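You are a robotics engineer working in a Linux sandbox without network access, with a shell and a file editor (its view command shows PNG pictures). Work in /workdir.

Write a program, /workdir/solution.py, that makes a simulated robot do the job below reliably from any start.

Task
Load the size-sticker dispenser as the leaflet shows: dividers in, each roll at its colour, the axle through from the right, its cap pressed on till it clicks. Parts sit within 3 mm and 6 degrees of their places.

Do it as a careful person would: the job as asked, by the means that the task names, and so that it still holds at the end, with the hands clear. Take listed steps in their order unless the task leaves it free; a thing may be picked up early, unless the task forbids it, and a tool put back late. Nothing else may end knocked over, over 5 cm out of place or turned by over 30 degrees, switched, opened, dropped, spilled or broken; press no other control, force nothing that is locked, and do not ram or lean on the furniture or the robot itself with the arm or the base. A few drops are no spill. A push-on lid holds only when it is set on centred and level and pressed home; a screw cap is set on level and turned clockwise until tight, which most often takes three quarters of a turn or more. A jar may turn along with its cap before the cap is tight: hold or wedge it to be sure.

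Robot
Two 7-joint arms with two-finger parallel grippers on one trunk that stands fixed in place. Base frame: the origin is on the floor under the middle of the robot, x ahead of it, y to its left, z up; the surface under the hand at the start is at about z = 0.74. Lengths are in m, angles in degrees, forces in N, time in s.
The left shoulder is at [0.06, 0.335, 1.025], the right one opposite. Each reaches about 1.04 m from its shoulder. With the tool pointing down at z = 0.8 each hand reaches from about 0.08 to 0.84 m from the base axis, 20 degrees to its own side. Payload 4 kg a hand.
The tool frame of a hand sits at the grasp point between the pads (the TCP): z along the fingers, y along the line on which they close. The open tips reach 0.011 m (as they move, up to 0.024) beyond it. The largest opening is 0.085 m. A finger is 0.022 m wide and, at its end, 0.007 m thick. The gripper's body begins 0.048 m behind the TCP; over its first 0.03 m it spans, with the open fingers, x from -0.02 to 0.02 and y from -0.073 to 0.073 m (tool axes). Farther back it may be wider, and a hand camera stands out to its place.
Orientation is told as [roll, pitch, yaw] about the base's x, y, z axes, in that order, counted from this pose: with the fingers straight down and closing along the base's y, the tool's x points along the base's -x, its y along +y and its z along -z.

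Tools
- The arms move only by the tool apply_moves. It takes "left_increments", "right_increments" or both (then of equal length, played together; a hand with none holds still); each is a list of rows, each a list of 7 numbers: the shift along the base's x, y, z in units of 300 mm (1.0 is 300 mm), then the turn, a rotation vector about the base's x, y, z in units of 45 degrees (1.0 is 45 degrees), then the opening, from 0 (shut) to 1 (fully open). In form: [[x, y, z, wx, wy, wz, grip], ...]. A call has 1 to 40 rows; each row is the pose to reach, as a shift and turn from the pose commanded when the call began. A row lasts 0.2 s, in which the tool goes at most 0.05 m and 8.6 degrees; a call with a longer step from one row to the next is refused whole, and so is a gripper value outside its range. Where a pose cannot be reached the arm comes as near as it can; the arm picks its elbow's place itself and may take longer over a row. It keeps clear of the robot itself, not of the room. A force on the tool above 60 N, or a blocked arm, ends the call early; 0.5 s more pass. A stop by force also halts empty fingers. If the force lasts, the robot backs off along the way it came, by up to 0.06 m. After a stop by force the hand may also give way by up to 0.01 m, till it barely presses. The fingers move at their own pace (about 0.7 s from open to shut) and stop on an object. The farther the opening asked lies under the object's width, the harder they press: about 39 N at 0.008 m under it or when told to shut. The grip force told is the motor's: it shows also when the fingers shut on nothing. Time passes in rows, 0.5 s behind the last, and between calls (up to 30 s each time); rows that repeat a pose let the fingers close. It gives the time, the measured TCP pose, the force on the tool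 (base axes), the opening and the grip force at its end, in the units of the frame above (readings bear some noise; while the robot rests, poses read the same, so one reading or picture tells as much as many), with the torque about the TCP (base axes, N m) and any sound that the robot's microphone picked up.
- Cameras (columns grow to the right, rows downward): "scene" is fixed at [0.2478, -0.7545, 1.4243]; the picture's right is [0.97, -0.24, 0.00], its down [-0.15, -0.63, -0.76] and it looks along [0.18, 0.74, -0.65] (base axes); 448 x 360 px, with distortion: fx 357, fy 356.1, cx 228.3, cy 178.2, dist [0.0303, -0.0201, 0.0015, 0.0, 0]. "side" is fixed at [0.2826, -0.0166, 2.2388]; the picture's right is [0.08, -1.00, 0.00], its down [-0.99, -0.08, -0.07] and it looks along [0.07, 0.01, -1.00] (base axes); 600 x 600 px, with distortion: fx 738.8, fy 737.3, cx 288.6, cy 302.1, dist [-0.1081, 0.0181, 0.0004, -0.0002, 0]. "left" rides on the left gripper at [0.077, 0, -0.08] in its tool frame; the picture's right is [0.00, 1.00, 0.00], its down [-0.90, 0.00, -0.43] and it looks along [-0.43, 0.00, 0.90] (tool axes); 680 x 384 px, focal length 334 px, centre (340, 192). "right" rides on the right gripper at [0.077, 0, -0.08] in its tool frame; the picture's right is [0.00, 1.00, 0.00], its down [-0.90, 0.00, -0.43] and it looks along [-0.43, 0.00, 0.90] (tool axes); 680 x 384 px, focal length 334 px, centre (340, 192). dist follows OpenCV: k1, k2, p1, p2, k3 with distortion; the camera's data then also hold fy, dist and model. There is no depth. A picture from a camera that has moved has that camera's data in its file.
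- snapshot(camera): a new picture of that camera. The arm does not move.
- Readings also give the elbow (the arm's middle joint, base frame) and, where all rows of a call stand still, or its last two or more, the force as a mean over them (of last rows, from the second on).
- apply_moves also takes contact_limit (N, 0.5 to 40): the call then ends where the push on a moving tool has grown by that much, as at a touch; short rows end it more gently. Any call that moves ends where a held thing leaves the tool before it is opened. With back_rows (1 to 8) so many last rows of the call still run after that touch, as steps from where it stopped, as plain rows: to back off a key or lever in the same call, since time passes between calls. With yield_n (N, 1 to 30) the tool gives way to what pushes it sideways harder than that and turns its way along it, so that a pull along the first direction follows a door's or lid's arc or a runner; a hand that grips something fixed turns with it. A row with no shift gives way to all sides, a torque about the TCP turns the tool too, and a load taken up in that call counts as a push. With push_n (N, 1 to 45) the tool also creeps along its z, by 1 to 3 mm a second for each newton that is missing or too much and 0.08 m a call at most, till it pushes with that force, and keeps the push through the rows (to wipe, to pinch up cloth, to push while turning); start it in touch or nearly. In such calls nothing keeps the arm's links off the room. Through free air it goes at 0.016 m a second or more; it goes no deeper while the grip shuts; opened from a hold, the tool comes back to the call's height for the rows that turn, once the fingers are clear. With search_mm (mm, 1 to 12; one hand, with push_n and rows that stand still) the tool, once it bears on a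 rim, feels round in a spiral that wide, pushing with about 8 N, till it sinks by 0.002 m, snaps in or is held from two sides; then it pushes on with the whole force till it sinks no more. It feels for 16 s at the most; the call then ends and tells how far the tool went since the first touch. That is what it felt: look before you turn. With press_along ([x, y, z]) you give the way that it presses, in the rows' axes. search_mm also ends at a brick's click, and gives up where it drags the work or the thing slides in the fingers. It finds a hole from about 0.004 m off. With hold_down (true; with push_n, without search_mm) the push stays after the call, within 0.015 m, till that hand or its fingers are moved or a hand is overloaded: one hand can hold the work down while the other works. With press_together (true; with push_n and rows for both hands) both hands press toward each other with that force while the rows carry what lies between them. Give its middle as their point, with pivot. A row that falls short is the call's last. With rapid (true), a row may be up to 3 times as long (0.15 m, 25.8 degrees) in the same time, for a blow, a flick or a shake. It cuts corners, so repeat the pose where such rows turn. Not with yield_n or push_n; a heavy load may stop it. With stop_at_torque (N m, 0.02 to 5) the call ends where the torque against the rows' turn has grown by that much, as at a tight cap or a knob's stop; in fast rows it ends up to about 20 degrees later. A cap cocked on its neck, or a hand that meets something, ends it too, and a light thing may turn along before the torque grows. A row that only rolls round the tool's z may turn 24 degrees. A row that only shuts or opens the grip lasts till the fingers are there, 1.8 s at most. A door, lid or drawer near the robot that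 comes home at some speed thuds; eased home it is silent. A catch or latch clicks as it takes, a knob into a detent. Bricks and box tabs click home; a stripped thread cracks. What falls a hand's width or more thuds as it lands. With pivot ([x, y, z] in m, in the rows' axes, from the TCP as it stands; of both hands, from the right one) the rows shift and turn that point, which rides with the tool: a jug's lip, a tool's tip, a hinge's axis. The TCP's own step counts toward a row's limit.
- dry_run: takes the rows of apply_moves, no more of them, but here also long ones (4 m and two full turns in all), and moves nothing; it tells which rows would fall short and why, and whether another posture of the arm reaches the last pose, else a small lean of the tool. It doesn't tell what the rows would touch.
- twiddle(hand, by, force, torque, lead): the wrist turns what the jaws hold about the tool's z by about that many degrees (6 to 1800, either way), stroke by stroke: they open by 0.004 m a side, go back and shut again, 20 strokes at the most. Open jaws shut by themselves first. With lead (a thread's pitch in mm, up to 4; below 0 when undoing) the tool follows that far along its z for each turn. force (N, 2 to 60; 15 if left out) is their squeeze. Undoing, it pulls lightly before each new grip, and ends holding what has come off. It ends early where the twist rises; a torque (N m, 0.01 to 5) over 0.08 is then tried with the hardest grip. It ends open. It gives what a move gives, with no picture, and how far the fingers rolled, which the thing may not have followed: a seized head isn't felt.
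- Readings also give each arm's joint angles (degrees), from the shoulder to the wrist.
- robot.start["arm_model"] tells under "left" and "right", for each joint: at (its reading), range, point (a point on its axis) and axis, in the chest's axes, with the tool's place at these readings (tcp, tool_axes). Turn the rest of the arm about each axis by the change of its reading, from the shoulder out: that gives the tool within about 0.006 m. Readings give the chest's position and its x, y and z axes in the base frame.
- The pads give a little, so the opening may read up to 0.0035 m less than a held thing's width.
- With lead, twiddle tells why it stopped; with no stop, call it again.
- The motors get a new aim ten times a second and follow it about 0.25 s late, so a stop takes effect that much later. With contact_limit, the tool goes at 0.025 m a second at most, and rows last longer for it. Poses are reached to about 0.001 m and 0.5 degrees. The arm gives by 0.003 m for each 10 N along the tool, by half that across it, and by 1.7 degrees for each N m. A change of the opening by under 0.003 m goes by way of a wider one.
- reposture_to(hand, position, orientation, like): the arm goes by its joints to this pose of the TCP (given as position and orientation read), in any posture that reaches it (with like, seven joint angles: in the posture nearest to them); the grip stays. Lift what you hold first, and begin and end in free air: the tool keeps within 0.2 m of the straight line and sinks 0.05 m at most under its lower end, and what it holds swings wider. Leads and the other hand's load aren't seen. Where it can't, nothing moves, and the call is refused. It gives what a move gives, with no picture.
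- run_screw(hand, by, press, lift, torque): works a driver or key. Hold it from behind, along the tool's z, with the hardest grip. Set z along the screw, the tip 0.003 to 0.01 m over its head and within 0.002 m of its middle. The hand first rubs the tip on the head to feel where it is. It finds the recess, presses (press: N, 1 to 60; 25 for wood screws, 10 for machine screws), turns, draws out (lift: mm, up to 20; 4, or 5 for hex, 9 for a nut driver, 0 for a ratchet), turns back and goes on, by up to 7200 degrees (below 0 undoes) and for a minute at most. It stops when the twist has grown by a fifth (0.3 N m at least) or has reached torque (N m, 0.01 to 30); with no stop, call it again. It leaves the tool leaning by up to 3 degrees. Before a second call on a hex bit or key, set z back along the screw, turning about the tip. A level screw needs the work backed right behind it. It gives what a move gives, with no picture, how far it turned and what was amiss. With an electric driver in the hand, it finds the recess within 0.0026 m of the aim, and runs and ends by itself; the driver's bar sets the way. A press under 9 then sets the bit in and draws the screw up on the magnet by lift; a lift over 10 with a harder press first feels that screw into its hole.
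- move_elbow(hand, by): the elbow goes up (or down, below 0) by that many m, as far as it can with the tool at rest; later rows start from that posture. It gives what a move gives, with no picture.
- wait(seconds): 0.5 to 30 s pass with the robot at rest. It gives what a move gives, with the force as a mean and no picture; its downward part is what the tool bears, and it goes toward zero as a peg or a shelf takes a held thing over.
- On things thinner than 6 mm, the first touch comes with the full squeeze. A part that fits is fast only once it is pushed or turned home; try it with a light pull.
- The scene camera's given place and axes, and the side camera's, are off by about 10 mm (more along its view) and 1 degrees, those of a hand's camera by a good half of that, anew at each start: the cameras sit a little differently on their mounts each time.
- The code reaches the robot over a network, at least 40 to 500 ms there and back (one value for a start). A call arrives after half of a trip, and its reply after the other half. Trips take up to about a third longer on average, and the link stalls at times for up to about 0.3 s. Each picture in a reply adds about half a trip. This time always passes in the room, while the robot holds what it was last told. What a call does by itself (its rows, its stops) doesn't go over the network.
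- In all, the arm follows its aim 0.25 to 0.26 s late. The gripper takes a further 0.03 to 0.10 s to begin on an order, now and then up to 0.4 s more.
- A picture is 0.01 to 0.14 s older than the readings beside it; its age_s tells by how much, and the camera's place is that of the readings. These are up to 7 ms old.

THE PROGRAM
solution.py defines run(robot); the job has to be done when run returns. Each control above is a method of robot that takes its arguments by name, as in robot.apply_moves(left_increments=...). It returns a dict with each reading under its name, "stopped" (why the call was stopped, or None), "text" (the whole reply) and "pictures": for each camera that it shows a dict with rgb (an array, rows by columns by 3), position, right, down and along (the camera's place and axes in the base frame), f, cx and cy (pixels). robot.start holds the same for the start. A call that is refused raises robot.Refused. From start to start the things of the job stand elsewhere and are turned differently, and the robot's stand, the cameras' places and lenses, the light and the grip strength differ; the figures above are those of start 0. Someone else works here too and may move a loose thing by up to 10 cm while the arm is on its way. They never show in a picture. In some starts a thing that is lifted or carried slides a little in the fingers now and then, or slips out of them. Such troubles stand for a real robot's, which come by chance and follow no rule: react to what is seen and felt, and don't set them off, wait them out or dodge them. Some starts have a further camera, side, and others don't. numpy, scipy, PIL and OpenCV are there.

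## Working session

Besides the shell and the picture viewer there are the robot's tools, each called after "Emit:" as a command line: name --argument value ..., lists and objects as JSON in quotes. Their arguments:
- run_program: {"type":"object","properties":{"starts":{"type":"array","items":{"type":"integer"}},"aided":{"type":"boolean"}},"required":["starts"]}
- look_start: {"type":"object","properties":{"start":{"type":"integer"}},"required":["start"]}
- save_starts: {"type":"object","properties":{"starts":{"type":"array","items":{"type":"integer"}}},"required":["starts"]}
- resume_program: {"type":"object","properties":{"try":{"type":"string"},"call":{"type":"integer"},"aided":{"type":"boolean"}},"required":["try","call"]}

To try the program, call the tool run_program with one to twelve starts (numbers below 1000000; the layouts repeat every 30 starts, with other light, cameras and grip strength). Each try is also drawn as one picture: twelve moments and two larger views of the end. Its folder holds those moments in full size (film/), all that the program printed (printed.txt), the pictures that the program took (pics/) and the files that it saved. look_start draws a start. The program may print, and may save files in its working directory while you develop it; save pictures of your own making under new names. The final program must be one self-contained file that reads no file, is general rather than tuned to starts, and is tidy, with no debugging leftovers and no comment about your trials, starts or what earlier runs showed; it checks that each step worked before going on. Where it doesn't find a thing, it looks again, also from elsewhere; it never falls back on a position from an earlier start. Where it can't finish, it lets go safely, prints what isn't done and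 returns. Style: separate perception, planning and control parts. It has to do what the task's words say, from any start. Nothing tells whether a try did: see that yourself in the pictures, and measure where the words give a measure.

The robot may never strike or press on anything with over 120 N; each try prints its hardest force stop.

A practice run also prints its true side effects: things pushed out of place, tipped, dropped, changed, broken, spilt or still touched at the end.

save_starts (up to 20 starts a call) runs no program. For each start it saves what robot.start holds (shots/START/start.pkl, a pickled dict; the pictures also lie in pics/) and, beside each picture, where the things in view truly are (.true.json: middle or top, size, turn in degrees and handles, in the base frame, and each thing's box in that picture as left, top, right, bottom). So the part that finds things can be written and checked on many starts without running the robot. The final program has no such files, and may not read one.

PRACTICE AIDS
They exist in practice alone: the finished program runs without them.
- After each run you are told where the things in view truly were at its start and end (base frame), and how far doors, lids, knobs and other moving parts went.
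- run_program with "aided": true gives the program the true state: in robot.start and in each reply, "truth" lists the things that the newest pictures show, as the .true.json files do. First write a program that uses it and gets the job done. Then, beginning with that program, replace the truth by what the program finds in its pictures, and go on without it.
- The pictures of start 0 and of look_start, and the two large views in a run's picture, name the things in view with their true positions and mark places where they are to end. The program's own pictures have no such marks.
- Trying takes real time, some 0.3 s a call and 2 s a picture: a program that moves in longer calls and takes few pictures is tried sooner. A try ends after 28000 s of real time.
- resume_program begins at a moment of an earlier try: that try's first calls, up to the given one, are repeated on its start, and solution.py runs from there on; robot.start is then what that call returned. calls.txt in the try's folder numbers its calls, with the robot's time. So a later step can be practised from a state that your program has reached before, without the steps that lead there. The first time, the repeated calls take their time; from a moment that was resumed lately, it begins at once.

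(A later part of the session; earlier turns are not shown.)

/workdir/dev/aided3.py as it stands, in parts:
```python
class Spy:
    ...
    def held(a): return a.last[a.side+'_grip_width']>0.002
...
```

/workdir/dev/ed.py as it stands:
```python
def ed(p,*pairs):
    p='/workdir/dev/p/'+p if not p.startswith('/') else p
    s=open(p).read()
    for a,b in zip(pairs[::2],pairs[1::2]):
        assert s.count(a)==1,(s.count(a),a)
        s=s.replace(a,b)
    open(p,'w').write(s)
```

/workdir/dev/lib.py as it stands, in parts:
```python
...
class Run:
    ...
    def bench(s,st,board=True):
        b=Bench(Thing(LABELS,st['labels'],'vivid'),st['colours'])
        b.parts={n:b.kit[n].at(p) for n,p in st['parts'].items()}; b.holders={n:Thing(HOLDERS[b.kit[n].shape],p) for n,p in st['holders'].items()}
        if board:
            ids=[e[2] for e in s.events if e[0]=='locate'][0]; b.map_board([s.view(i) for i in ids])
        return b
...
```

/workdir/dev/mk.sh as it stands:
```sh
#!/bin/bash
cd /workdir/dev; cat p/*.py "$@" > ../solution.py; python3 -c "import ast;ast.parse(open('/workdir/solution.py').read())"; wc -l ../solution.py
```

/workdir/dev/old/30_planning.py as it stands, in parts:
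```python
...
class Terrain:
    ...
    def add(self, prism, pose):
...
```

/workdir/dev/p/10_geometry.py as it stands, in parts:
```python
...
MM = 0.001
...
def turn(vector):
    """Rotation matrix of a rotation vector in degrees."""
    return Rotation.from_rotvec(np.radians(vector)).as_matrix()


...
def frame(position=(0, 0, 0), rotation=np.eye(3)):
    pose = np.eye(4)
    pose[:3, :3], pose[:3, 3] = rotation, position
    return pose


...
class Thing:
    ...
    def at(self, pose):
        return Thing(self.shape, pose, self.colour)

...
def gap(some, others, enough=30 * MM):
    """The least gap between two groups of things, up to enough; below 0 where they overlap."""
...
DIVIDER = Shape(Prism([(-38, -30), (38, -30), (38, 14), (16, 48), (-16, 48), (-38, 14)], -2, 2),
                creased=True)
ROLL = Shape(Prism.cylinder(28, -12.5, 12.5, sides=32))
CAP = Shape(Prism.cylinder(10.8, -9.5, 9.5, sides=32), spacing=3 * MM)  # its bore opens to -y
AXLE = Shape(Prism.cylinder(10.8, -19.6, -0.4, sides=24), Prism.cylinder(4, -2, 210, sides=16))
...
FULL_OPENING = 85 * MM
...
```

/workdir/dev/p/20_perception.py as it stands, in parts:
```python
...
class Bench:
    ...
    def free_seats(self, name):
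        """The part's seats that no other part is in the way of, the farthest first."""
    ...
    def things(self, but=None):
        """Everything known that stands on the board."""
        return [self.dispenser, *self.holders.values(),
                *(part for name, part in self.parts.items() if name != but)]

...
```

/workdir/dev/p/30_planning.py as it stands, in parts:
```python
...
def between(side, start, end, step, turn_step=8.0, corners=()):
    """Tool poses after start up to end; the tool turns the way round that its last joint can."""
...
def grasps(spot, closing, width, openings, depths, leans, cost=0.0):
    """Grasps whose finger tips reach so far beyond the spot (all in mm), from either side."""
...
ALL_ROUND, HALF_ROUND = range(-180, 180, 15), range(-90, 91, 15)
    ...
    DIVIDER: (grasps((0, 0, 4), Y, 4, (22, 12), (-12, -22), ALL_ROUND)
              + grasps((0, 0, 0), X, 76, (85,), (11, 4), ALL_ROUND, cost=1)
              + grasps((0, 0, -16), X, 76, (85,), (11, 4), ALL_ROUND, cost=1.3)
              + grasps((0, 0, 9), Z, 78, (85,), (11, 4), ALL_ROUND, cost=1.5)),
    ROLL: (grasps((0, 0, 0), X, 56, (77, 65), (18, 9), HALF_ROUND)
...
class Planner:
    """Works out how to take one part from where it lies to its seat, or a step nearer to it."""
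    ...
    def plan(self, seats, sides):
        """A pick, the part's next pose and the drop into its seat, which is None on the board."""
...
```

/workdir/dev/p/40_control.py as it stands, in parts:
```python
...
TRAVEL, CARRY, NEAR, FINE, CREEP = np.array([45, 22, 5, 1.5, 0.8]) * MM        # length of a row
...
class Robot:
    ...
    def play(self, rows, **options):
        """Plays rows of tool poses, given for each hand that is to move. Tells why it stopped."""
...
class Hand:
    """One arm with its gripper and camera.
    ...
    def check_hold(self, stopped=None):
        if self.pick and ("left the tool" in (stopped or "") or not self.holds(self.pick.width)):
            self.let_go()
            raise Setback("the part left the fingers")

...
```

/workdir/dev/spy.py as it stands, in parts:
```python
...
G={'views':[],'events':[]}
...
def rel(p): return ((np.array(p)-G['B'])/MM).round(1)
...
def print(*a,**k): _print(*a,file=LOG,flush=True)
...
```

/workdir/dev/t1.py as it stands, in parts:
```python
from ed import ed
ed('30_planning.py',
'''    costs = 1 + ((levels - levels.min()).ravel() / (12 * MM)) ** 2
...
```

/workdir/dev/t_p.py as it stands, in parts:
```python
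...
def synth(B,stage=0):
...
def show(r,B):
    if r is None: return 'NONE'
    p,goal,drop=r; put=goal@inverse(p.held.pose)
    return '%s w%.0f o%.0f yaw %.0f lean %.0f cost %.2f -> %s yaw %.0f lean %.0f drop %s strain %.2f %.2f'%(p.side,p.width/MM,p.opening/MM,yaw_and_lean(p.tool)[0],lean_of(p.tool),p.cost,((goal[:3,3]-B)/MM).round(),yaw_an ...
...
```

```bash
cd /workdir/dev && cat > t_f.py <<'E'
from t_p import *
for run in ('027_start122','027_start129'):
    r=Run(run); ev=[e for e in r.events if e[0]=='plan'][-1]; b=r.bench(ev[3]); n=ev[1]; t=time.time()
    print(run,n,show(Planner(b,n).plan(b.free_seats(n),{'left':0,'right':0}),r.B),'%.1fs'%(time.time()-t))
rng=np.random.default_rng(0); cnt=collections.Counter()
for B in ([.39,-.06,.749],[.49,-.26,.749],[.44,-.16,.749]):
    B=np.array(B); k=0
    while k<14:
        b=synth(B) if k==0 else b
        n='divider 1'; pos=B+[rng.uniform(-0.14,0.1),rng.uniform(-0.1,0.33),0.002]
        p=b.kit[n].at(frame(pos,turn(rng.uniform(0,360)*Z)@turn(90*X)))
        g=gap([p],b.things(but=n),30*MM)
        if g<0: k=max(k,0.5); continue
        k=int(k)+1; b.parts[n]=p; t=time.time()
        res=Planner(b,n).plan(b.free_seats(n),{'left':0,'right':0}); cnt[res is None]+=1
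        print(((pos-B)/MM).round(),'gap %.0f'%(g/MM),show(res,B)[:75],'' if res is None else 'up %s'%res[1][2,:3].round(),'%.1fs'%(time.time()-t))
print(cnt)
E
timeout 550 python3 t_f.py
```

```text
027_start122 divider 1 right w78 o85 yaw -82 lean 0 cost 1.78 -> [-91. -20.   2.] yaw -90 lean 0 drop None strain 0.29 0.59 2.3s
027_start129 divider 3 NONE 1.1s
[-59. -35.   2.] gap 1 left w78 o85 yaw 162 lean 0 cost 1.74 -> [-109. -113.    2.] yaw -150 lean  up [0. 1. 0.] 2.7s
[-66.  16.   2.] gap 0 left w78 o85 yaw 131 lean 0 cost 1.73 -> [-98. -77.   2.] yaw -180 lean 0 d up [ 0. -1.  0.] 1.5s
[ 21. 207.   2.] gap 8 right w76 o85 yaw 150 lean 30 cost 2.81 -> [-130.  136.   30.] yaw 0 lean 6 up [0. 0. 1.] 6.7s
[-123.  115.    2.] gap 5 left w76 o85 yaw -2 lean 30 cost 3.10 -> [-82. -24.  30.] yaw 30 lean 60 dr up [0. 0. 1.] 2.5s
[-122.  -70.    2.] gap 30 left w76 o85 yaw -137 lean 0 cost 1.39 -> [  14. -157.    2.] yaw -90 lean  up [0. 1. 0.] 2.6s
[ 17. 293.   2.] gap 2 right w78 o85 yaw -157 lean 0 cost 1.75 -> [-82. -13.   2.] yaw -180 lean 0 up [ 0. -1.  0.] 1.6s
[ 30. 239.   2.] gap 1 right w76 o85 yaw 18 lean 30 cost 3.45 -> [-130.  136.   30.] yaw 0 lean 60 up [0. 0. 1.] 4.0s
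[ 29. 253.   2.] gap 8 right w78 o85 yaw 173 lean 0 cost 1.73 -> [-82. -13.   2.] yaw -180 lean 0  up [ 0. -1.  0.] 1.4s
[ 31. 145.   2.] gap 0 right w78 o85 yaw -63 lean 0 cost 1.74 -> [-87. -24.   2.] yaw -90 lean 0 d up [0. 1. 0.] 1.0s
[-134.  -30.    2.] gap 30 left w76 o85 yaw 48 lean 0 cost 1.35 -> [  14. -157.    2.] yaw 90 lean 0 d up [0. 1. 0.] 2.0s
[-122.    6.    2.] gap 3 right w76 o85 yaw -63 lean 30 cost 2.43 -> [-130.  136.   30.] yaw 0 lean 6 up [0. 0. 1.] 2.7s
[-79. -69.   2.] gap 21 left w76 o85 yaw 96 lean 30 cost 2.57 -> [-130. -104.   30.] yaw 30 lean 60 up [0. 0. 1.] 2.9s
[-117.  -98.    2.] gap 30 left w76 o85 yaw -154 lean 30 cost 2.16 -> [-66. -40.  30.] yaw 30 lean 60  up [0. 0. 1.] 2.5s
[ 21. 227.   2.] gap 6 right w78 o85 yaw -140 lean 0 cost 1.73 -> [-87. -15.   2.] yaw -150 lean 0 up [ 0. -1.  0.] 1.3s
[ 27. 152.   2.] gap 7 NONE  0.7s
[ 31. 263.   2.] gap 4 right w76 o85 yaw 154 lean 0 cost 1.16 -> [-93. -21.   2.] yaw 150 lean 0 d up [0. 1. 0.] 1.6s
[-122.  137.    2.] gap 5 right w76 o85 yaw 159 lean 30 cost 2.15 -> [  10. -288.   30.] yaw -120 lea up [0. 0. 1.] 4.1s
[-137.  108.    2.] gap 1 right w76 o85 yaw 156 lean 30 cost 2.17 -> [  10. -288.   30.] yaw -120 lea up [0. 0. 1.] 4.0s
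[-106.  -94.    2.] gap 23 left w76 o85 yaw 66 lean 60 cost 3.99 -> [50. 64. 38.] yaw -90 lean 30 drop up [0. 0. 1.] 2.6s
[-103.  -14.    2.] gap 13 left w76 o85 yaw 66 lean 60 cost 4.04 -> [50. 64. 38.] yaw -90 lean 30 drop up [0. 0. 1.] 3.3s
[-66.  -1.   2.] gap 2 left w76 o85 yaw -36 lean 30 cost 2.71 -> [-86. -64.  30.] yaw 60 lean 60 d up [0. 0. 1.] 5.4s
[-111.  -67.    2.] gap 30 right w76 o85 yaw -78 lean 30 cost 2.38 -> [  10. -288.   30.] yaw -120 lea up [0. 0. 1.] 2.0s
[-120.  150.    2.] gap 1 left w76 o85 yaw -5 lean 30 cost 2.49 -> [-86. -16.  30.] yaw 60 lean 60 dr up [0. 0. 1.] 4.9s
[-139.  210.    2.] gap 5 right w76 o85 yaw 154 lean 30 cost 3.25 -> [-118.  112.   30.] yaw -30 lean up [0. 0. 1.] 49.7s
[ 18. 196.   2.] gap 9 left w78 o85 yaw 31 lean 30 cost 3.73 -> [-134.  133.   38.] yaw -0 lean 60 up [-1.  0.  0.] 2.1s
[-96.   4.   2.] gap 6 right w76 o85 yaw 174 lean 0 cost 1.69 -> [ -97. -105.    2.] yaw 120 lean  up [0. 1. 0.] 1.3s
[-104.  -62.    2.] gap 30 right w76 o85 yaw 175 lean 0 cost 1.46 -> [  21. -176.    2.] yaw -180 lean up [0. 1. 0.] 1.3s
[-103.   -3.    2.] gap 1 left w76 o85 yaw 73 lean 60 cost 4.13 -> [50. 64. 38.] yaw -90 lean 30 drop up [0. 0. 1.] 2.3s
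[-137.  -52.    2.] gap 30 right w76 o85 yaw 148 lean 45 cost 2.75 -> [-52. 108.  30.] yaw 120 lean 45 up [0. 0. 1.] 10.8s
[-89. -44.   2.] gap 26 right w76 o85 yaw 135 lean 45 cost 2.65 -> [-52. 108.  30.] yaw 120 lean 45 up [0. 0. 1.] 9.5s
[-140.  172.    2.] gap 4 left w76 o85 yaw -162 lean 30 cost 2.57 -> [-84.  -4.  30.] yaw 60 lean 60  up [0. 0. 1.] 9.0s
[-134.  183.    2.] gap 9 right w76 o85 yaw -122 lean 0 cost 1.61 -> [-89. -29.   2.] yaw -120 lean 0 up [0. 1. 0.] 0.9s
[ 24. 262.   2.] gap 7 left w78 o85 yaw -152 lean 15 cost 2.21 -> [-100.  -47.    2.] yaw -180 lea up [0. 1. 0.] 1.4s
[-140.  107.    2.] gap 16 right w76 o85 yaw 129 lean 30 cost 3.19 -> [-84. -20.  30.] yaw -30 lean 60 up [0. 0. 1.] 20.1s
[ 29. 193.   2.] gap 15 left w76 o85 yaw 6 lean 30 cost 2.52 -> [-84.  -4.  30.] yaw 60 lean 60 dro up [0. 0. 1.] 2.7s
[-121.  -54.    2.] gap 30 right w76 o85 yaw -142 lean 0 cost 1.58 -> [  12. -153.    2.] yaw -90 lean up [0. 1. 0.] 2.9s
[-135.  142.    2.] gap 21 left w76 o85 yaw 38 lean 30 cost 2.59 -> [-84.  -4.  30.] yaw 60 lean 60 dr up [0. 0. 1.] 1.5s
[-130.  138.    2.] gap 11 left w76 o85 yaw 156 lean 30 cost 2.60 -> [-84.  -4.  30.] yaw 60 lean 60 d up [0. 0. 1.] 6.8s
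[-108.  -51.    2.] gap 30 left w76 o85 yaw -82 lean 30 cost 2.69 -> [-132. -148.   30.] yaw 30 lean 6 up [0. 0. 1.] 9.4s
[-95. -61.   2.] gap 27 left w76 o85 yaw -150 lean 30 cost 2.37 -> [-116. -132.   30.] yaw 30 lean  up [0. 0. 1.] 4.4s
[ 24. 154.   2.] gap 2 right w76 o85 yaw 148 lean 30 cost 3.07 -> [-84. -20.  30.] yaw -30 lean 60 up [0. 0. 1.] 6.8s
[-76.  -7.   2.] gap 11 left w76 o85 yaw -145 lean 0 cost 1.31 -> [-111. -107.    2.] yaw -120 lean up [0. 1. 0.] 1.7s
Counter({False: 41, True: 1})
```

```bash
cd /workdir/dev && python3 - <<'E'
from ed import ed
ed('30_planning.py','''              + grasps((0, 0, 0), X, 76, (85,), (11, 4), ALL_ROUND, cost=1)
              + grasps((0, 0, -16), X, 76, (85,), (11, 4), ALL_ROUND, cost=1.3)
              + grasps((0, 0, 9), Z, 78, (85,), (11, 4), ALL_ROUND, cost=1.5)),''','''              + grasps((0, 0, 0), X, 76, (85,), (11, 1), ALL_ROUND, cost=1)
              + grasps((0, 0, -16), X, 76, (85,), (11, 1), ALL_ROUND, cost=1.3)
              + grasps((0, 0, 9), Z, 78, (85,), (11, 1), ALL_ROUND, cost=1.5)),''')
E
cat > x_drop.py <<'E'

# forced slips: the hand opens at a random point of a carry
MOST_SETBACKS=12
CHANCE={DIVIDER:0.2,ROLL:0.35,AXLE:0.4,CAP:0.4}; MOST_DROPS=4; SALT=0
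_move=Hand.move
def slipping_move(self,*stops,touch=None):
    if self.pick and touch and len(stops)>=1 and G['drops']<MOST_DROPS and G.get('name') not in G['dropped'] and not (self.pick.held.shape is AXLE and G.get('name')=='cap'):
        share={CARRY:1.0,NEAR:0.15}.get(stops[0][1],0.08)
        if G['rng'].random()<share*CHANCE[self.pick.held.shape]:
            rows=[self.aim]
            for pose,step in stops: rows+=between(self.side,rows[-1],pose,step)
            k=G['rng'].integers(1,len(rows)); G['drops']+=1; G['dropped'].add(G.get('name'))
            _move(self,*[(r,CARRY*1.01) for r in rows[1:k+1]],touch=touch)
            print('TEST drop',G.get('name'),'at',rel((self.aim@self.pick.held.pose)[:3,3]))
            self.opening=min(FULL_OPENING,self.pick.width+6*MM); self.robot.play({self:[self.aim]})
            self.check_hold('left the tool')
    return _move(self,*stops,touch=touch)
Hand.move=slipping_move
def setup(job):
    G['rng']=np.random.default_rng(SALT+int(abs(job.robot.readings['pictures']['scene']['position'][0])*1e4)); G['dropped']=set(); G['drops']=0
E
./mk.sh spy.py x_drop.py; python3 - <<'E'
from t_p import *
for run in ('027_start122','027_start129'):
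    r=Run(run); ev=[e for e in r.events if e[0]=='plan'][-1]; b=r.bench(ev[3]); n=ev[1]; t=time.time()
    print(run,n,show(Planner(b,n).plan(b.free_seats(n),{'left':0,'right':0}),r.B),'%.1fs'%(time.time()-t))
E
```

```text
1827 ../solution.py
027_start122 divider 1 right w78 o85 yaw -82 lean 0 cost 1.78 -> [-91. -20.   2.] yaw -90 lean 0 drop None strain 0.29 0.59 1.2s
027_start129 divider 3 left w76 o85 yaw 90 lean 0 cost 1.67 -> [-98. -26.   2.] yaw 90 lean 0 drop None strain 0.29 0.52 0.9s
```

Emit:
run_program --starts '[120,121,122,129,134,143]' --aided true

```text
start 120: the program ran to its end; ended at 756 s after 306 calls; force stops 0; side effects: none; picture: runs/029_start120/film.png
truly, at the start (base frame, m): red sticker roll middle [0.49, 0.21, 0.777], turned 0.0 degrees; yellow sticker roll middle [0.49, -0.4, 0.777], turned 0.0 degrees; green sticker roll middle [0.49, -0.26, 0.777], turned 0.0 degrees; blue sticker roll middle [0.49, 0.28, 0.777], turned 0.0 degrees; purple sticker roll middle [0.49, -0.33, 0.777], turned 0.0 degrees; orange sticker roll middle [0.49, 0.14, 0.777], turned 0.0 degrees; divider middle [0.33, 0.3, 0.788], turned -90.0 degrees; divider middle [0.33, 0.26, 0.788], turned -90.0 degrees; divider middle [0.33, 0.22, 0.788], turned -90.0 degrees; divider middle [0.33, 0.18, 0.788], turned -90.0 degrees; divider middle [0.33, 0.14, 0.788], turned -90.0 degrees; axle middle [0.329, -0.315, 0.767], turned 180.0 degrees; end cap middle [0.291, 0.0, 0.76], turned 0.0 degrees; sticker dispenser middle [0.431, -0.06, 0.779], turned -90.0 degrees; sticker kit board middle [0.39, -0.06, 0.755], turned -90.0 degrees; red heater lead middle [0.54, 0.52, 0.743]
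truly, at the end (base frame, m): red sticker roll middle [0.49, 0.21, 0.777], turned 0.0 degrees; yellow sticker roll middle [0.49, -0.4, 0.777], turned 0.0 degrees; green sticker roll middle [0.49, -0.26, 0.777], turned 0.0 degrees; blue sticker roll middle [0.49, 0.28, 0.777], turned 0.0 degrees; purple sticker roll middle [0.49, -0.33, 0.777], turned 0.0 degrees; orange sticker roll middle [0.49, 0.14, 0.777], turned 0.0 degrees; divider middle [0.33, 0.3, 0.788], turned -90.0 degrees; divider middle [0.33, 0.26, 0.788], turned -90.0 degrees; divider middle [0.33, 0.22, 0.788], turned -90.0 degrees; divider middle [0.441, -0.092, 0.796], turned -90.0 degrees; divider middle [0.44, -0.124, 0.796], turned -90.0 degrees; axle middle [0.329, -0.315, 0.767], turned 180.0 degrees; end cap middle [0.291, 0.0, 0.76], turned 0.0 degrees; red heater lead middle [0.54, 0.52, 0.743]; white probe lead middle [0.54, 0.619, 0.743]; red heater lead middle [0.54, 0.72, 0.743]
Setback: the right hand has no way there.
Setback: the right hand has no way there.
Setback: the right hand has no way there.
Setback: the right hand has no way there.
Setback: the right hand has no way there.
Not in place: divider 3, divider 4, divider 5, green roll, red roll, yellow roll, orange roll, purple roll, bl

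start 121: the program ran to its end; ended at 1244 s after 535 calls; force stops 0; side effects: none; picture: runs/029_start121/film.png
truly, at the start (base frame, m): red sticker roll middle [0.59, 0.01, 0.777], turned 0.0 degrees; yellow sticker roll middle [0.59, -0.6, 0.777], turned 0.0 degrees; green sticker roll middle [0.59, -0.46, 0.777], turned 0.0 degrees; blue sticker roll middle [0.59, 0.08, 0.777], turned 0.0 degrees; purple sticker roll middle [0.59, -0.53, 0.777], turned 0.0 degrees; orange sticker roll middle [0.59, -0.06, 0.777], turned 0.0 degrees; divider middle [0.43, 0.1, 0.788], turned -90.0 degrees; divider middle [0.43, 0.06, 0.788], turned -90.0 degrees; divider middle [0.43, 0.02, 0.788], turned -90.0 degrees; divider middle [0.43, -0.02, 0.788], turned -90.0 degrees; divider middle [0.43, -0.06, 0.788], turned -90.0 degrees; axle middle [0.429, -0.515, 0.767], turned -180.0 degrees; end cap middle [0.391, -0.2, 0.76], turned 0.0 degrees; sticker dispenser middle [0.531, -0.26, 0.779], turned -90.0 degrees; sticker kit board middle [0.49, -0.26, 0.755], turned -90.0 degrees; dispenser leaflet middle [0.809, -0.312, 0.873], turned -100.0 degrees
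truly, at the end (base frame, m): red sticker roll middle [0.54, -0.18, 0.788], turned -180.0 degrees; yellow sticker roll middle [0.54, -0.212, 0.788], turned -180.0 degrees; green sticker roll middle [0.54, -0.245, 0.788], turned -180.0 degrees; blue sticker roll middle [0.54, -0.276, 0.788], turned -180.0 degrees; purple sticker roll middle [0.54, -0.308, 0.788], turned -180.0 degrees; orange sticker roll middle [0.54, -0.341, 0.788], turned -180.0 degrees; divider middle [0.539, -0.196, 0.796], turned -90.0 degrees; divider middle [0.54, -0.228, 0.796], turned -90.0 degrees; divider middle [0.54, -0.26, 0.796], turned -90.0 degrees; divider middle [0.54, -0.292, 0.796], turned -90.0 degrees; divider middle [0.54, -0.324, 0.796], turned -90.0 degrees; axle middle [0.54, -0.263, 0.787], turned -180.0 degrees; end cap middle [0.54, -0.15, 0.787], turned 0.0 degrees; red heater lead middle [0.64, 0.52, 0.743]; white probe lead middle [0.64, 0.62, 0.743]
Setback: the part left the fingers.
TEST drop axle at [  26.7 -328.3   36.9]
Setback: the part left the fingers.
TEST drop cap at [ 23.2 145.3  30.6]
Setback: the part left the fingers.
The dispenser is loaded.

start 122: the program ran to its end; ended at 962 s after 407 calls; force stops 0; side effects: none; picture: runs/029_start122/film.png
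truly, at the start (base frame, m): red sticker roll middle [0.59, 0.11, 0.777], turned 0.0 degrees; yellow sticker roll middle [0.59, -0.5, 0.777], turned 0.0 degrees; green sticker roll middle [0.59, -0.36, 0.777], turned 0.0 degrees; blue sticker roll middle [0.59, 0.18, 0.777], turned 0.0 degrees; purple sticker roll middle [0.59, -0.43, 0.777], turned 0.0 degrees; orange sticker roll middle [0.59, 0.04, 0.777], turned 0.0 degrees; divider middle [0.43, 0.2, 0.788], turned -90.0 degrees; divider middle [0.43, 0.16, 0.788], turned -90.0 degrees; divider middle [0.43, 0.12, 0.788], turned -90.0 degrees; divider middle [0.43, 0.08, 0.788], turned -90.0 degrees; divider middle [0.43, 0.04, 0.788], turned -90.0 degrees; axle middle [0.429, -0.415, 0.767], turned -180.0 degrees; end cap middle [0.391, -0.1, 0.76], turned 0.0 degrees; sticker dispenser middle [0.531, -0.16, 0.779], turned -90.0 degrees; sticker kit board middle [0.49, -0.16, 0.755], turned -90.0 degrees; dispenser leaflet middle [0.774, -0.16, 0.873], turned -90.0 degrees
truly, at the end (base frame, m): red sticker roll middle [0.59, 0.11, 0.777], turned 0.0 degrees; yellow sticker roll middle [0.59, -0.5, 0.777], turned 0.0 degrees; green sticker roll middle [0.59, -0.36, 0.777], turned 0.0 degrees; blue sticker roll middle [0.59, 0.18, 0.777], turned 0.0 degrees; purple sticker roll middle [0.59, -0.43, 0.777], turned 0.0 degrees; orange sticker roll middle [0.59, 0.04, 0.777], turned 0.0 degrees; divider middle [0.43, 0.2, 0.788], turned -90.0 degrees; divider middle [0.389, -0.083, 0.784], turned -90.0 degrees; divider middle [0.54, -0.16, 0.796], turned -90.0 degrees; divider middle [0.541, -0.192, 0.796], turned -90.0 degrees; divider middle [0.54, -0.224, 0.796], turned -90.0 degrees; axle middle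 [0.429, -0.415, 0.767], turned -180.0 degrees; end cap middle [0.391, -0.1, 0.76], turned 0.0 degrees; white probe lead middle [0.64, 0.52, 0.743]; red heater lead middle [0.64, 0.62, 0.743]
Setback: the left hand has no way there.
Setback: the left hand has no way there.
Setback: the left hand has no way there.
Setback: the left hand has no way there.
Setback: the left hand has no way there.
Not in place: divider 3, divider 5, green roll, red roll, yellow roll, orange roll, purple roll, blue roll, ax

start 129: the program ran to its end; ended at 1323 s after 581 calls; force stops 0; side effects: none; picture: runs/029_start129/film.png
truly, at the start (base frame, m): red sticker roll middle [0.49, 0.11, 0.777], turned 0.0 degrees; yellow sticker roll middle [0.49, -0.5, 0.777], turned 0.0 degrees; green sticker roll middle [0.49, -0.36, 0.777], turned 0.0 degrees; blue sticker roll middle [0.49, 0.18, 0.777], turned 0.0 degrees; purple sticker roll middle [0.49, -0.43, 0.777], turned 0.0 degrees; orange sticker roll middle [0.49, 0.04, 0.777], turned 0.0 degrees; divider middle [0.33, 0.2, 0.788], turned -90.0 degrees; divider middle [0.33, 0.16, 0.788], turned -90.0 degrees; divider middle [0.33, 0.12, 0.788], turned -90.0 degrees; divider middle [0.33, 0.08, 0.788], turned -90.0 degrees; divider middle [0.33, 0.04, 0.788], turned -90.0 degrees; axle middle [0.329, -0.415, 0.767], turned -180.0 degrees; end cap middle [0.291, -0.1, 0.76], turned 0.0 degrees; sticker dispenser middle [0.431, -0.16, 0.779], turned -90.0 degrees; sticker kit board middle [0.39, -0.16, 0.755], turned -90.0 degrees; dispenser leaflet middle [0.696, -0.168, 0.873], turned -86.0 degrees
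truly, at the end (base frame, m): red sticker roll middle [0.44, -0.079, 0.788], turned 180.0 degrees; yellow sticker roll middle [0.44, -0.112, 0.788], turned 1.0 degrees; green sticker roll middle [0.44, -0.144, 0.788], turned 180.0 degrees; blue sticker roll middle [0.44, -0.175, 0.788], turned 180.0 degrees; purple sticker roll middle [0.44, -0.207, 0.788], turned 0.0 degrees; orange sticker roll middle [0.44, -0.24, 0.788], turned 180.0 degrees; divider middle [0.441, -0.096, 0.796], turned -90.0 degrees; divider middle [0.441, -0.128, 0.796], turned -90.0 degrees; divider middle [0.441, -0.16, 0.796], turned -90.0 degrees; divider middle [0.441, -0.192, 0.796], turned -90.0 degrees; divider middle [0.439, -0.224, 0.796], turned -90.0 degrees; axle middle [0.441, -0.163, 0.787], turned -180.0 degrees; end cap middle [0.441, -0.05, 0.787], turned 0.0 degrees; white probe lead middle [0.54, 0.52, 0.743]; red heater lead middle [0.54, 0.42, 0.743]; white probe plug middle [0.646, 0.496, 0.747], turned -90.0 degrees
Setback: the part left the fingers.
TEST drop orange roll at [149.9  73.9  54.4]
Setback: the part left the fingers.
Setback: the part does not go into its seat.
TEST drop purple roll at [143.6 -50.8  54. ]
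The dispenser is loaded.

start 134: the program ran to its end; ended at 1856 s after 682 calls; force stops 0; side effects: none; picture: runs/029_start134/film.png
truly, at the start (base frame, m): red sticker roll middle [0.54, 0.21, 0.777], turned 0.0 degrees; yellow sticker roll middle [0.54, -0.4, 0.777], turned 0.0 degrees; green sticker roll middle [0.54, -0.26, 0.777], turned 0.0 degrees; blue sticker roll middle [0.54, 0.28, 0.777], turned 0.0 degrees; purple sticker roll middle [0.54, -0.33, 0.777], turned 0.0 degrees; orange sticker roll middle [0.54, 0.14, 0.777], turned 0.0 degrees; divider middle [0.38, 0.3, 0.788], turned -90.0 degrees; divider middle [0.38, 0.26, 0.788], turned -90.0 degrees; divider middle [0.38, 0.22, 0.788], turned -90.0 degrees; divider middle [0.38, 0.18, 0.788], turned -90.0 degrees; divider middle [0.38, 0.14, 0.788], turned -90.0 degrees; axle middle [0.379, -0.315, 0.767], turned -180.0 degrees; end cap middle [0.341, 0.0, 0.76], turned 0.0 degrees; sticker dispenser middle [0.481, -0.06, 0.779], turned -90.0 degrees; sticker kit board middle [0.44, -0.06, 0.755], turned -90.0 degrees; dispenser leaflet middle [0.762, -0.053, 0.873], turned -93.0 degrees
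truly, at the end (base frame, m): red sticker roll middle [0.49, 0.02, 0.788], turned -180.0 degrees; yellow sticker roll middle [0.49, -0.012, 0.788], turned -180.0 degrees; green sticker roll middle [0.49, -0.043, 0.788], turned -180.0 degrees; blue sticker roll middle [0.49, -0.077, 0.788], turned -180.0 degrees; purple sticker roll middle [0.49, -0.109, 0.788], turned -52.0 degrees; orange sticker roll middle [0.323, -0.259, 0.777], turned -60.0 degrees; divider middle [0.489, 0.004, 0.796], turned -90.0 degrees; divider middle [0.49, -0.028, 0.796], turned -90.0 degrees; divider middle [0.49, -0.06, 0.796], turned -90.0 degrees; divider middle [0.49, -0.092, 0.796], turned -90.0 degrees; divider middle [0.489, -0.124, 0.796], turned -90.0 degrees; axle middle [0.379, -0.315, 0.767], turned -180.0 degrees; end cap middle [0.341, 0.0, 0.76], turned 0.0 degrees; red heater lead middle [0.59, 0.52, 0.743]; white probe lead middle [0.59, 0.62, 0.743]
Setback: the yellow roll was not found.
Setback: the yellow roll was not found.
TEST drop orange roll at [150.3  51.8  53.3]
Setback: the part left the fingers.
Setback: the fingers did not get hold of the part.
Not in place: orange roll, axle, cap.

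start 143: the program ran to its end; ended at 1466 s after 594 calls; force stops 0; side effects: none; picture: runs/029_start143/film.png
truly, at the start (base frame, m): red sticker roll middle [0.54, 0.16, 0.777], turned 0.0 degrees; yellow sticker roll middle [0.54, -0.45, 0.777], turned 0.0 degrees; green sticker roll middle [0.54, -0.31, 0.777], turned 0.0 degrees; blue sticker roll middle [0.54, 0.23, 0.777], turned 0.0 degrees; purple sticker roll middle [0.54, -0.38, 0.777], turned 0.0 degrees; orange sticker roll middle [0.54, 0.09, 0.777], turned 0.0 degrees; divider middle [0.38, 0.25, 0.788], turned -90.0 degrees; divider middle [0.38, 0.21, 0.788], turned -90.0 degrees; divider middle [0.38, 0.17, 0.788], turned -90.0 degrees; divider middle [0.38, 0.13, 0.788], turned -90.0 degrees; divider middle [0.38, 0.09, 0.788], turned -90.0 degrees; axle middle [0.379, -0.365, 0.767], turned -180.0 degrees; end cap middle [0.341, -0.05, 0.76], turned 0.0 degrees; sticker dispenser middle [0.481, -0.11, 0.779], turned -90.0 degrees; sticker kit board middle [0.44, -0.11, 0.755], turned -90.0 degrees; red heater lead middle [0.59, 0.47, 0.743]
truly, at the end (base frame, m): red sticker roll middle [0.49, -0.029, 0.788], turned 180.0 degrees; yellow sticker roll middle [0.49, -0.062, 0.788], turned 0.0 degrees; green sticker roll middle [0.49, -0.093, 0.788], turned 180.0 degrees; blue sticker roll middle [0.49, -0.125, 0.788], turned 3.0 degrees; purple sticker roll middle [0.49, -0.157, 0.788], turned 180.0 degrees; orange sticker roll middle [0.49, -0.19, 0.788], turned -180.0 degrees; divider middle [0.49, -0.046, 0.796], turned -90.0 degrees; divider middle [0.489, -0.078, 0.796], turned -90.0 degrees; divider middle [0.491, -0.11, 0.796], turned -90.0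 degrees; divider middle [0.49, -0.142, 0.796], turned -90.0 degrees; divider middle [0.491, -0.174, 0.796], turned -90.0 degrees; axle middle [0.489, -0.113, 0.787], turned 180.0 degrees; end cap middle [0.49, -0.001, 0.787], turned 180.0 degrees; red heater lead middle [0.59, 0.47, 0.743]
Setback: the fingers did not get hold of the part.
TEST drop divider 2 at [31.5 51.1 68.2]
Setback: the part left the fingers.
TEST drop green roll at [ 109.3 -161.5   47.5]
Setback: the part left the fingers.
The dispenser is loaded.
```

```bash
cd /workdir/dev && python3 sm.py '029_*' | cut -c1-160 | uniq | awk '{k=$0; gsub(/[0-9]+/,"",k); c[k]++; if (c[k]<=14) print}'
```

```text
===== 029_start120 [306 756s] end
  ( divider 2: [77 179s] PLAN right w4 o22 yaw -180 lean 0 cost 0.33 -> [ 50. -32. 38.] yaw 180 lean 0 drop 0.0 0.
  Setback: the right hand has no way there.
  Not in place: divider 3, divider 4, divider 5, green roll, red roll, yellow roll, orange roll, purple roll, blue roll, axle, cap.
===== 029_start121 [535 1244s] end
  ( red roll: [200 444s] PLAN right w56 o77 yaw -90 lean 0 cost 0.20 -> [49.9 80. 38. ] yaw -90 lean 0 drop 0.0090
  TEST drop red roll at [ 12. 218.4 48.6]
  Setback: the part left the fingers.
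  ( blue roll: [327 735s] PLAN right w56 o77 yaw -90 lean 0 cost 0.61 -> [ 50. -16. 38.] yaw -90 lean 0 drop 0.009
  TEST drop blue roll at [ 99.8 340.3 33.2]
  Setback: the part left the fingers.
  ( axle: [383 861s] PLAN right w22 o50 yaw 90 lean 0 cost 0.33 -> [ 50.1 -98. 38. ] yaw 90 lean 0 drop 0.0 0.1s
  TEST drop axle at [ 26.7 -328.3 36.9]
  Setback: the part left the fingers.
  [407 902s] locate axle v120-126 0.80 at [ 26.9 -197.7 7. ] tilt 88.3 yaw -179.8 | err [-0.1 37.5 -0.7] true tilt 92.0 
  [413 920s] locate axle v127-129 0.58 at [ 26.8 -192.8 5.6] tilt 88.2 yaw -179.8 | err [-0.2 42.4 -2.1] true tilt 92.0 
  axle: [413 920s] PLAN right w8 o30 yaw -90 lean 2 cost 1.37 -> [-118. -76.6 10.8] yaw -90 lean 0 drop None 0.2s
  [429 970s] locate axle v130-132 0.57 at [-117.6 -213.3 5.8] tilt 92.9 yaw 0.5 | err [-0.6 -0.1 -1.9] true tilt 92.0 
  [445 1020s] held v136 [-0.04 -0. -0.28] turn [0.74 0. 0.12] sup 0.77 at [ 49. -230.8 39. ] tilt 89.3 yaw 0.4 | err [ 0.1 -0.6 -0.7] true tilt 89.0 yaw
  ( cap: [467 1076s] PLAN left w22 o46 yaw 90 lean 1 cost 0.98 -> [ 49.8 108.5 38. ] yaw 90 lean 0 drop 0.0 0.4s
  TEST drop cap at [ 23.2 145.3 30.6]
  Setback: the part left the fingers.
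  [514 1198s] held v157 [-0. 0. -0.19] turn [0. 0. 0.] sup 0.62 at [ 47.8 143.4 38.8] tilt 90.1 yaw 0.0 | err [-0.2 0.6 -0.9] true tilt 90.0 yaw 0.0
   [518] ! snap ['heard: snap']
===== 029_start122 [407 962s] end
  [62 160s] touch right short [ 0.5 -0.3 24.8] [-1.7 0.7 1.5]
  ( divider 3: [128 298s] PLAN right w4 o22 yaw 180 lean 0 cost 0.19 -> [50. 32. 38.] yaw -180 lean 0 drop 0.0 0.3
  TEST drop divider 3 at [-13.7 76. 69.7]
  Setback: the part left the fingers.
  [154 354s] locate cap v44-50 0.48 at [-99.5 60.1 10.1] tilt 88.1 yaw -2.4 | err [-0.4 0.4 -0.7] true tilt 90.0 
  [160 386s] locate divider 3 v51-53 0.64 at [-101.6 76.7 34.7] tilt 121.3 yaw -179.8 | err [-0.5 -0.1 -0.1] true tilt 122.0 
  divider 3: [160 386s] PLAN left w4 o22 yaw 0 lean 61 cost 3.15 -> [-102.1 11.8 30. ] yaw 30 lean 60 drop None 5.5s
  Setback: the left hand has no way there.
  [184 440s] locate divider 3 v61-63 0.89 at [-101.3 76.9 35.2] tilt 121.4 yaw 179.9 | err [-0.2 0.1 0.4] true tilt 122.0 
  divider 3: [184 440s] PLAN left w4 o22 yaw -0 lean 61 cost 3.17 -> [-102.1 11.8 30. ] yaw 30 lean 60 drop None 6.5s
  Setback: the left hand has no way there.
  [208 498s] locate divider 3 v71-73 0.87 at [-101.7 76.7 34.4] tilt 121.3 yaw 179.9 | err [-0.6 -0.1 -0.4] true tilt 122.0 
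  divider 3: [208 498s] PLAN left w4 o22 yaw -0 lean 61 cost 3.16 -> [-102.1 11.8 30. ] yaw 30 lean 60 drop None 7.2s
  Setback: the left hand has no way there.
  [232 554s] locate divider 3 v81-83 0.87 at [-101.2 76.7 35.1] tilt 121.4 yaw 179.8 | err [-0. -0.1 0.3] true tilt 122.0 
  divider 3: [232 554s] PLAN left w4 o22 yaw -0 lean 61 cost 3.17 -> [-102.1 11.8 30. ] yaw 30 lean 60 drop None 7.2s
  Setback: the left hand has no way there.
  [256 611s] locate divider 3 v91-93 0.87 at [-101.4 76.8 34.4] tilt 121.4 yaw -180.0 | err [-0.3 0. -0.4] true tilt 122.0 
  divider 3: [256 611s] PLAN left w4 o22 yaw -0 lean 61 cost 3.16 -> [-102.1 11.8 30. ] yaw 30 lean 60 drop None 6.9s
  Setback: the left hand has no way there.
  [280 666s] locate divider 3 v101-103 0.88 at [-101.6 76.9 34.7] tilt 121.4 yaw -180.0 | err [-0.5 0.1 -0.1] true tilt 122.0 
  divider 3: [280 666s] PLAN left w4 o22 yaw -0 lean 61 cost 3.16 -> [-102.1 11.8 30. ] yaw 30 lean 60 drop None 6.1s
  Setback: the left hand has no way there.
  [304 721s] locate divider 3 v111-113 0.88 at [-101.6 76.9 34. ] tilt 121.4 yaw 180.0 | err [-0.5 0.1 -0.8] true tilt 122.0 
  divider 3: [304 721s] PLAN left w4 o22 yaw -0 lean 61 cost 3.17 -> [-102.1 11.8 30. ] yaw 30 lean 60 drop None 5.7s
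  Setback: the left hand has no way there.
  [330 786s] locate divider 3 v121-123 0.88 at [-101.5 77. 34.4] tilt 121.4 yaw 179.8 | err [-0.4 0.2 -0.4] true tilt 122.0 
  divider 3: [330 786s] PLAN left w4 o22 yaw -0 lean 61 cost 3.17 -> [-102.1 11.8 30. ] yaw 30 lean 60 drop None 6.4s
  Setback: the left hand has no way there.
  [354 842s] locate divider 3 v131-133 0.88 at [-101.6 77. 34.2] tilt 121.4 yaw 179.9 | err [-0.5 0.2 -0.6] true tilt 122.0 
  divider 3: [354 842s] PLAN left w4 o22 yaw -0 lean 61 cost 3.17 -> [-102.1 11.8 30. ] yaw 30 lean 60 drop None 7.1s
  Setback: the left hand has no way there.
  [378 896s] locate divider 3 v141-143 0.88 at [-101.5 76.9 34.7] tilt 121.4 yaw 179.9 | err [-0.4 0.1 -0.1] true tilt 122.0 
  divider 3: [378 896s] PLAN left w4 o22 yaw -0 lean 61 cost 3.17 -> [-102.1 11.8 30. ] yaw 30 lean 60 drop None 5.3s
  Setback: the left hand has no way there.
  [402 948s] locate divider 3 v151-153 0.86 at [-101.7 76.9 34.4] tilt 121.4 yaw 180.0 | err [-0.5 0.1 -0.4] true tilt 122.0 
  divider 3: [402 948s] PLAN left w4 o22 yaw -0 lean 61 cost 3.17 -> [-102.1 11.8 30. ] yaw 30 lean 60 drop None 3.9s
  Setback: the left hand has no way there.
  Not in place: divider 3, divider 5, green roll, red roll, yellow roll, orange roll, purple roll, blue roll, axle, cap.
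===== 029_start129 [581 1323s] end
  [53 127s] locate divider 2 v20-22 0.75 at [-60.2 199.9 40.2] tilt 0.4 yaw -0.1 | err [-0.1 0. 2.3] true tilt 0.0 
  ( divider 2: [53 127s] PLAN right w4 o22 yaw 180 lean 0 cost 0.30 -> [ 50. -64. 38.] yaw -180 lean 0 drop 0.0 0.
  TEST drop divider 2 at [-50.3 191.2 64. ]
  Setback: the part left the fingers.
  [113 250s] touch right short [-110.4 266.7 -10.3] [ 0.7 4.1 -0.6]
  ( divider 1: [107 237s] PLAN right w4 o22 yaw -180 lean 1 cost 0.34 -> [ 50. -32. 38.] yaw -180 lean 0 drop 0.0 
  Setback: the part met something on its way.
  [114 252s] touch right short [-79.4 82.3 19.3] [ 0.2 -0.9 2.4]
  [115 252s] touch right short [ -0.5 -0.5 105.7] [ 0.5 -1.2 0.5]
  ( divider 4: [162 343s] PLAN right w4 o22 yaw -180 lean 1 cost 0.37 -> [50. 0. 38.] yaw -180 lean 0 drop 0.0 0.4
  TEST drop divider 4 at [50. -0. 73.]
  Setback: the part left the fingers.
  [201 443s] touch right short [-0.7 0.4 18.6] [ 0.2 0.7 -0.5]
  ( orange roll: [315 708s] PLAN right w56 o77 yaw -90 lean 0 cost 0.24 -> [ 50. -80. 38.] yaw -90 lean 0 drop 0.0
  TEST drop orange roll at [149.9 73.9 54.4]
  Setback: the part left the fingers.
  orange roll: [345 768s] PLAN right w25 o45 yaw -180 lean 0 cost 1.21 -> [141.9 11.9 28. ] yaw -90 lean 0 drop None 1.3s
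  [394 873s] touch right short [65. 0.3 24.4] [ 0.9 0.6 -0.4]
  [397 879s] touch right short [65.1 0.4 24.6] [ 1.5 0.2 -0.1]
  [400 885s] touch right short [65.3 0.7 24.4] [ 2.1 0.8 -0.1]
  [403 892s] touch right short [65.3 0.2 32.4] [ 1.6 -0.8 0.1]
  [406 898s] touch right short [64.8 -0.4 33.8] [ 0.8 0.6 -0.1]
  [409 904s] touch right short [65. -0.1 32.6] [ 1.2 -0.2 0.5]
  ( purple roll: [385 845s] PLAN right w56 o77 yaw -90 lean 0 cost 0.36 -> [ 50. -48. 38.] yaw -90 lean 0 drop 0.0
  Setback: the part does not go into its seat.
  TEST drop purple roll at [143.6 -50.8 54. ]
  [429 934s] locate purple roll v123-129 0.40 LOST 4.6s
  purple roll: [471 1052s] PLAN right w25 o45 yaw 140 lean 1 cost 1.27 -> [ 13.9 -164.1 28. ] yaw 150 lean 0 drop None 1.2s
  [521 1166s] held v153 [ 0.26 -0. -0.64] turn [-0.01 0. -0.19] sup 0.70 at [ 50.6 -230.7 37.7] tilt 89.7 yaw -0.2 | err [-0.3 0.4 -0.2] true tilt 90.0 
  [558 1271s] held v163 [ 0. 0. -0.81] turn [ 0. -0. 0.] sup 0.62 at [ 50.3 143.8 36.6] tilt 89.9 yaw -0.1 | err [ 0.4 -0.1 -0.4] true tilt 91.0 yaw 8.0
   [562] ! snap ['heard: snap']
===== 029_start134 [682 1856s] end
  [134 368s] touch right short [ 0.9 -0. 18.3] [ 0.6 -0.1 0.3]
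  ( divider 5: [153 406s] PLAN left w4 o22 yaw -180 lean 0 cost 0.37 -> [50.1 64. 38. ] yaw 180 lean 0 drop 0.0 0.
  TEST drop divider 5 at [-47.3 140.7 61.6]
  Setback: the part left the fingers.
  ( green roll: [208 540s] PLAN right w56 o77 yaw -90 lean 0 cost 0.20 -> [50. 16. 38.] yaw -90 lean 0 drop 0.0090
  Setback: the fingers did not get hold of the part.
  [274 727s] touch left short [62.3 -0.5 37.5] [ 1.9 -0.8 -0.2]
  [294 772s] track True v89 [47.7 2. 38. ] 1.81
  [304 829s] touch right short [61.8 0.9 25.6] [1.6 0.3 0.5]
  [307 837s] touch right short [61.8 2.5 25.3] [ 1.5 0.1 -1.1]
  [310 846s] touch right short [62.9 1.9 23.6] [ 0.8 0.3 -0.2]
  [313 856s] touch right short [57. 1. 33.5] [1.4 0.2 0.2]
  ( yellow roll: [294 772s] PLAN right w56 o77 yaw -90 lean 0 cost 0.26 -> [46.2 49.9 38. ] yaw -88 lean 0 drop 0.
  TEST drop yellow roll at [113.4 54.1 79. ]
  Setback: the part left the fingers.
  [336 901s] track True v93 [49. -0.6 38. ] -0.14
  [336 901s] locate yellow roll v93-99 0.44 at [-247.1 737. 22.8] tilt 135.1 yaw 152.8 | err [-455.1 684.9 3.8] true tilt 90.0 
  [343 922s] locate yellow roll v100-102 0.40 LOST 1.9s
  Setback: the yellow roll was not found.
  [364 984s] track True v110 [49.7 0.3 38. ] -0.01
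  yellow roll: [370 995s] PLAN right w56 o77 yaw -93 lean 15 cost 1.20 -> [49.7 48.3 38. ] yaw -90 lean 0 drop 0.0 0.3s
  Setback: the fingers did not get hold of the part.
  [391 1042s] locate yellow roll v116-122 0.40 LOST 2.7s
  [397 1069s] locate yellow roll v123-125 0.40 LOST 1.3s
  Setback: the yellow roll was not found.
  [413 1103s] locate yellow roll v126-132 0.40 LOST 4.4s
  [419 1126s] locate yellow roll v133-135 0.40 LOST 1.4s
  Setback: the yellow roll was not found.
  yellow roll: [441 1188s] PLAN left w56 o77 yaw 87 lean 15 cost 1.40 -> [49.7 48.3 38. ] yaw 90 lean 0 drop 0.0 0.4s
  Setback: the fingers did not get hold of the part.
  [462 1239s] locate yellow roll v146-152 0.40 LOST 0.3s
  [468 1258s] locate yellow roll v153-155 0.40 LOST 1.7s
  Setback: the yellow roll was not found.
  [484 1293s] locate yellow roll v156-162 0.44 at [-240.4 736.3 27.9] tilt 49.0 yaw -31.8 | err [-448.4 684.2 9. ] true tilt 90.0 
  [491 1316s] locate yellow roll v163-165 0.40 LOST 2.1s
  Setback: the yellow roll was not found.
  yellow roll: [512 1372s] PLAN right w25 o45 yaw 176 lean 0 cost 1.24 -> [140. 24.1 28. ] yaw 90 lean 0 drop None 1.2s
  ( orange roll: [555 1482s] PLAN left w56 o77 yaw 90 lean 0 cost 0.19 -> [ 49.7 -79.7 38. ] yaw 90 lean 0 drop 0.
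  TEST drop orange roll at [150.3 51.8 53.3]
  Setback: the part left the fingers.
  [580 1541s] locate orange roll v186-192 0.40 LOST 3.5s
  [635 1700s] track True v207 [50.3 -0.5 38. ] -0.23
  [635 1700s] locate orange roll v207-209 0.78 at [150.8 10.9 10.3] tilt 1.0 yaw 63.4 | err [-0.2 -1.2 -1.7] true tilt 180.0 
  [641 1711s] locate orange roll v210-212 0.87 at [151. 12.1 11.9] tilt 1.5 yaw -19.8 | err [-0. 0. -0.1] true tilt 180.0 
  orange roll: [641 1711s] PLAN left w56 o77 yaw 160 lean 2 cost 0.23 -> [-84. -23.9 12.5] yaw 150 lean 0 drop None 2.3s
  [657 1764s] locate orange roll v213-215 0.82 at [-84.5 -23.5 12.5] tilt 0.8 yaw 2.5 | err [0.5 0.4 0.5] true tilt 180.0 
  orange roll: [657 1764s] PLAN left w56 o77 yaw -120 lean 31 cost 1.24 -> [-116. -199.9 28. ] yaw 30 lean 60 drop None 5.2s
  ( orange roll: [676 1836s] PLAN left w56 o77 yaw -150 lean 0 cost 0.37 -> [ 50. -80.5 38. ] yaw -90 lean 0 drop 
  Setback: the fingers did not get hold of the part.
  Not in place: orange roll, axle, cap.
===== 029_start143 [594 1466s] end
  ( divider 3: [53 125s] PLAN right w4 o22 yaw -180 lean 0 cost 0.23 -> [ 50. -64. 38.] yaw -180 lean 0 drop 0.0 0
  TEST drop divider 3 at [ 50. -64. 73.]
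  Setback: the part left the fingers.
  ( divider 4: [111 255s] PLAN right w4 o22 yaw -180 lean 0 cost 0.25 -> [50. 0. 38.] yaw -180 lean 0 drop 0.0 0.4
  TEST drop divider 4 at [-19.7 70.9 68.6]
  Setback: the part left the fingers.
  [135 297s] locate cap v40-46 0.53 at [ 88.8 746. 12.5] tilt 112.5 yaw 22.8 | err [187.8 687.2 2.1] true tilt 93.0 
  [141 326s] locate divider 4 v47-49 0.87 at [-106. 72.7 17.7] tilt 106.3 yaw 2.1 | err [-0. -0.2 0.3] true tilt 107.0 
  divider 4: [141 326s] PLAN right w76 o85 yaw -40 lean 25 cost 2.53 -> [-89.3 -22.2 2. ] yaw 0 lean 0 drop None 51.3s
  [147 372s] touch right short [-1.6 54.4 13. ] [0.1 0.5 1. ]
  Setback: the part met something on its way.
  [148 374s] touch right short [-0. 42.9 11.8] [-0.4 0.1 0.8]
  [149 375s] touch right short [ 0.6 0. 43. ] [0.3 0.4 0.4]
  [167 408s] locate cap v50-56 0.41 at [-101.3 56.4 9.7] tilt 87.0 yaw -179.3 | err [-0.3 -0.4 -0.7] true tilt 89.0 
  [173 443s] locate divider 4 v57-59 0.87 at [-99.3 19.6 13.7] tilt 89.9 yaw -14.9 | err [-0.3 -0.3 0.3] true tilt 90.0 
  divider 4: [173 443s] PLAN right w76 o85 yaw 153 lean 62 cost 4.43 -> [50. 64. 38.] yaw -90 lean 30 drop 0.0 2.9s
  Setback: the fingers did not get hold of the part.
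  [205 533s] locate divider 4 v67-69 0.88 at [-89.8 26.3 14.4] tilt 89.6 yaw 3.3 | err [-0.8 0.5 -0. ] true tilt 90.0 
  divider 4: [205 533s] PLAN right w78 o85 yaw -88 lean 10 cost 2.01 -> [-13.2 132.5 38. ] yaw 120 lean 60 drop None 2.0s
  [220 572s] locate divider 4 v70-72 0.76 at [ -5.8 137.5 37.8] tilt 89.8 yaw -149.1 | err [ 0.2 -0.3 0.4] true tilt 90.0 
  divider 4: [220 572s] PLAN left w4 o22 yaw -149 lean 30 cost 1.49 -> [ 12. 201.8 30. ] yaw -120 lean 60 drop None 1.9s
  ( divider 2: [262 672s] PLAN left w4 o22 yaw -180 lean 0 cost 0.33 -> [50. 32. 38.] yaw -180 lean 0 drop 0.0 0.4
  TEST drop divider 2 at [31.5 51.1 68.2]
  Setback: the part left the fingers.
  [293 746s] locate divider 2 v90-92 0.81 at [45.7 50.9 59.6] tilt 29.5 yaw 0.4 | err [0.7 0.1 0.2] true tilt 29.0 
  ( green roll: [343 850s] PLAN right w56 o77 yaw -90 lean 0 cost 0.23 -> [50. 16. 38.] yaw -90 lean 0 drop 0.0090
  TEST drop green roll at [ 109.3 -161.5 47.5]
  [440 1096s] touch right short [58.5 -0.1 24.3] [ 0.7 -0.3 -0.8]
  [542 1334s] held v159 [-0.28 -0. 0.5 ] turn [ 0.8 0. -0.16] sup 0.56 at [ 49.6 -231.8 38.4] tilt 89.7 yaw 0.0 | err [-0.4 0.3 -0. ] true tilt 90.0 yaw
  [577 1428s] held v169 [-0. 0. -0.97] turn [ 0. -0. -0.] sup 0.64 at [ 51.1 143.5 36.7] tilt 89.9 yaw -0.1 | err [ 0. -0.3 -0.7] true tilt 89.0 yaw -17
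   [581] ! snap ['heard: snap']
```

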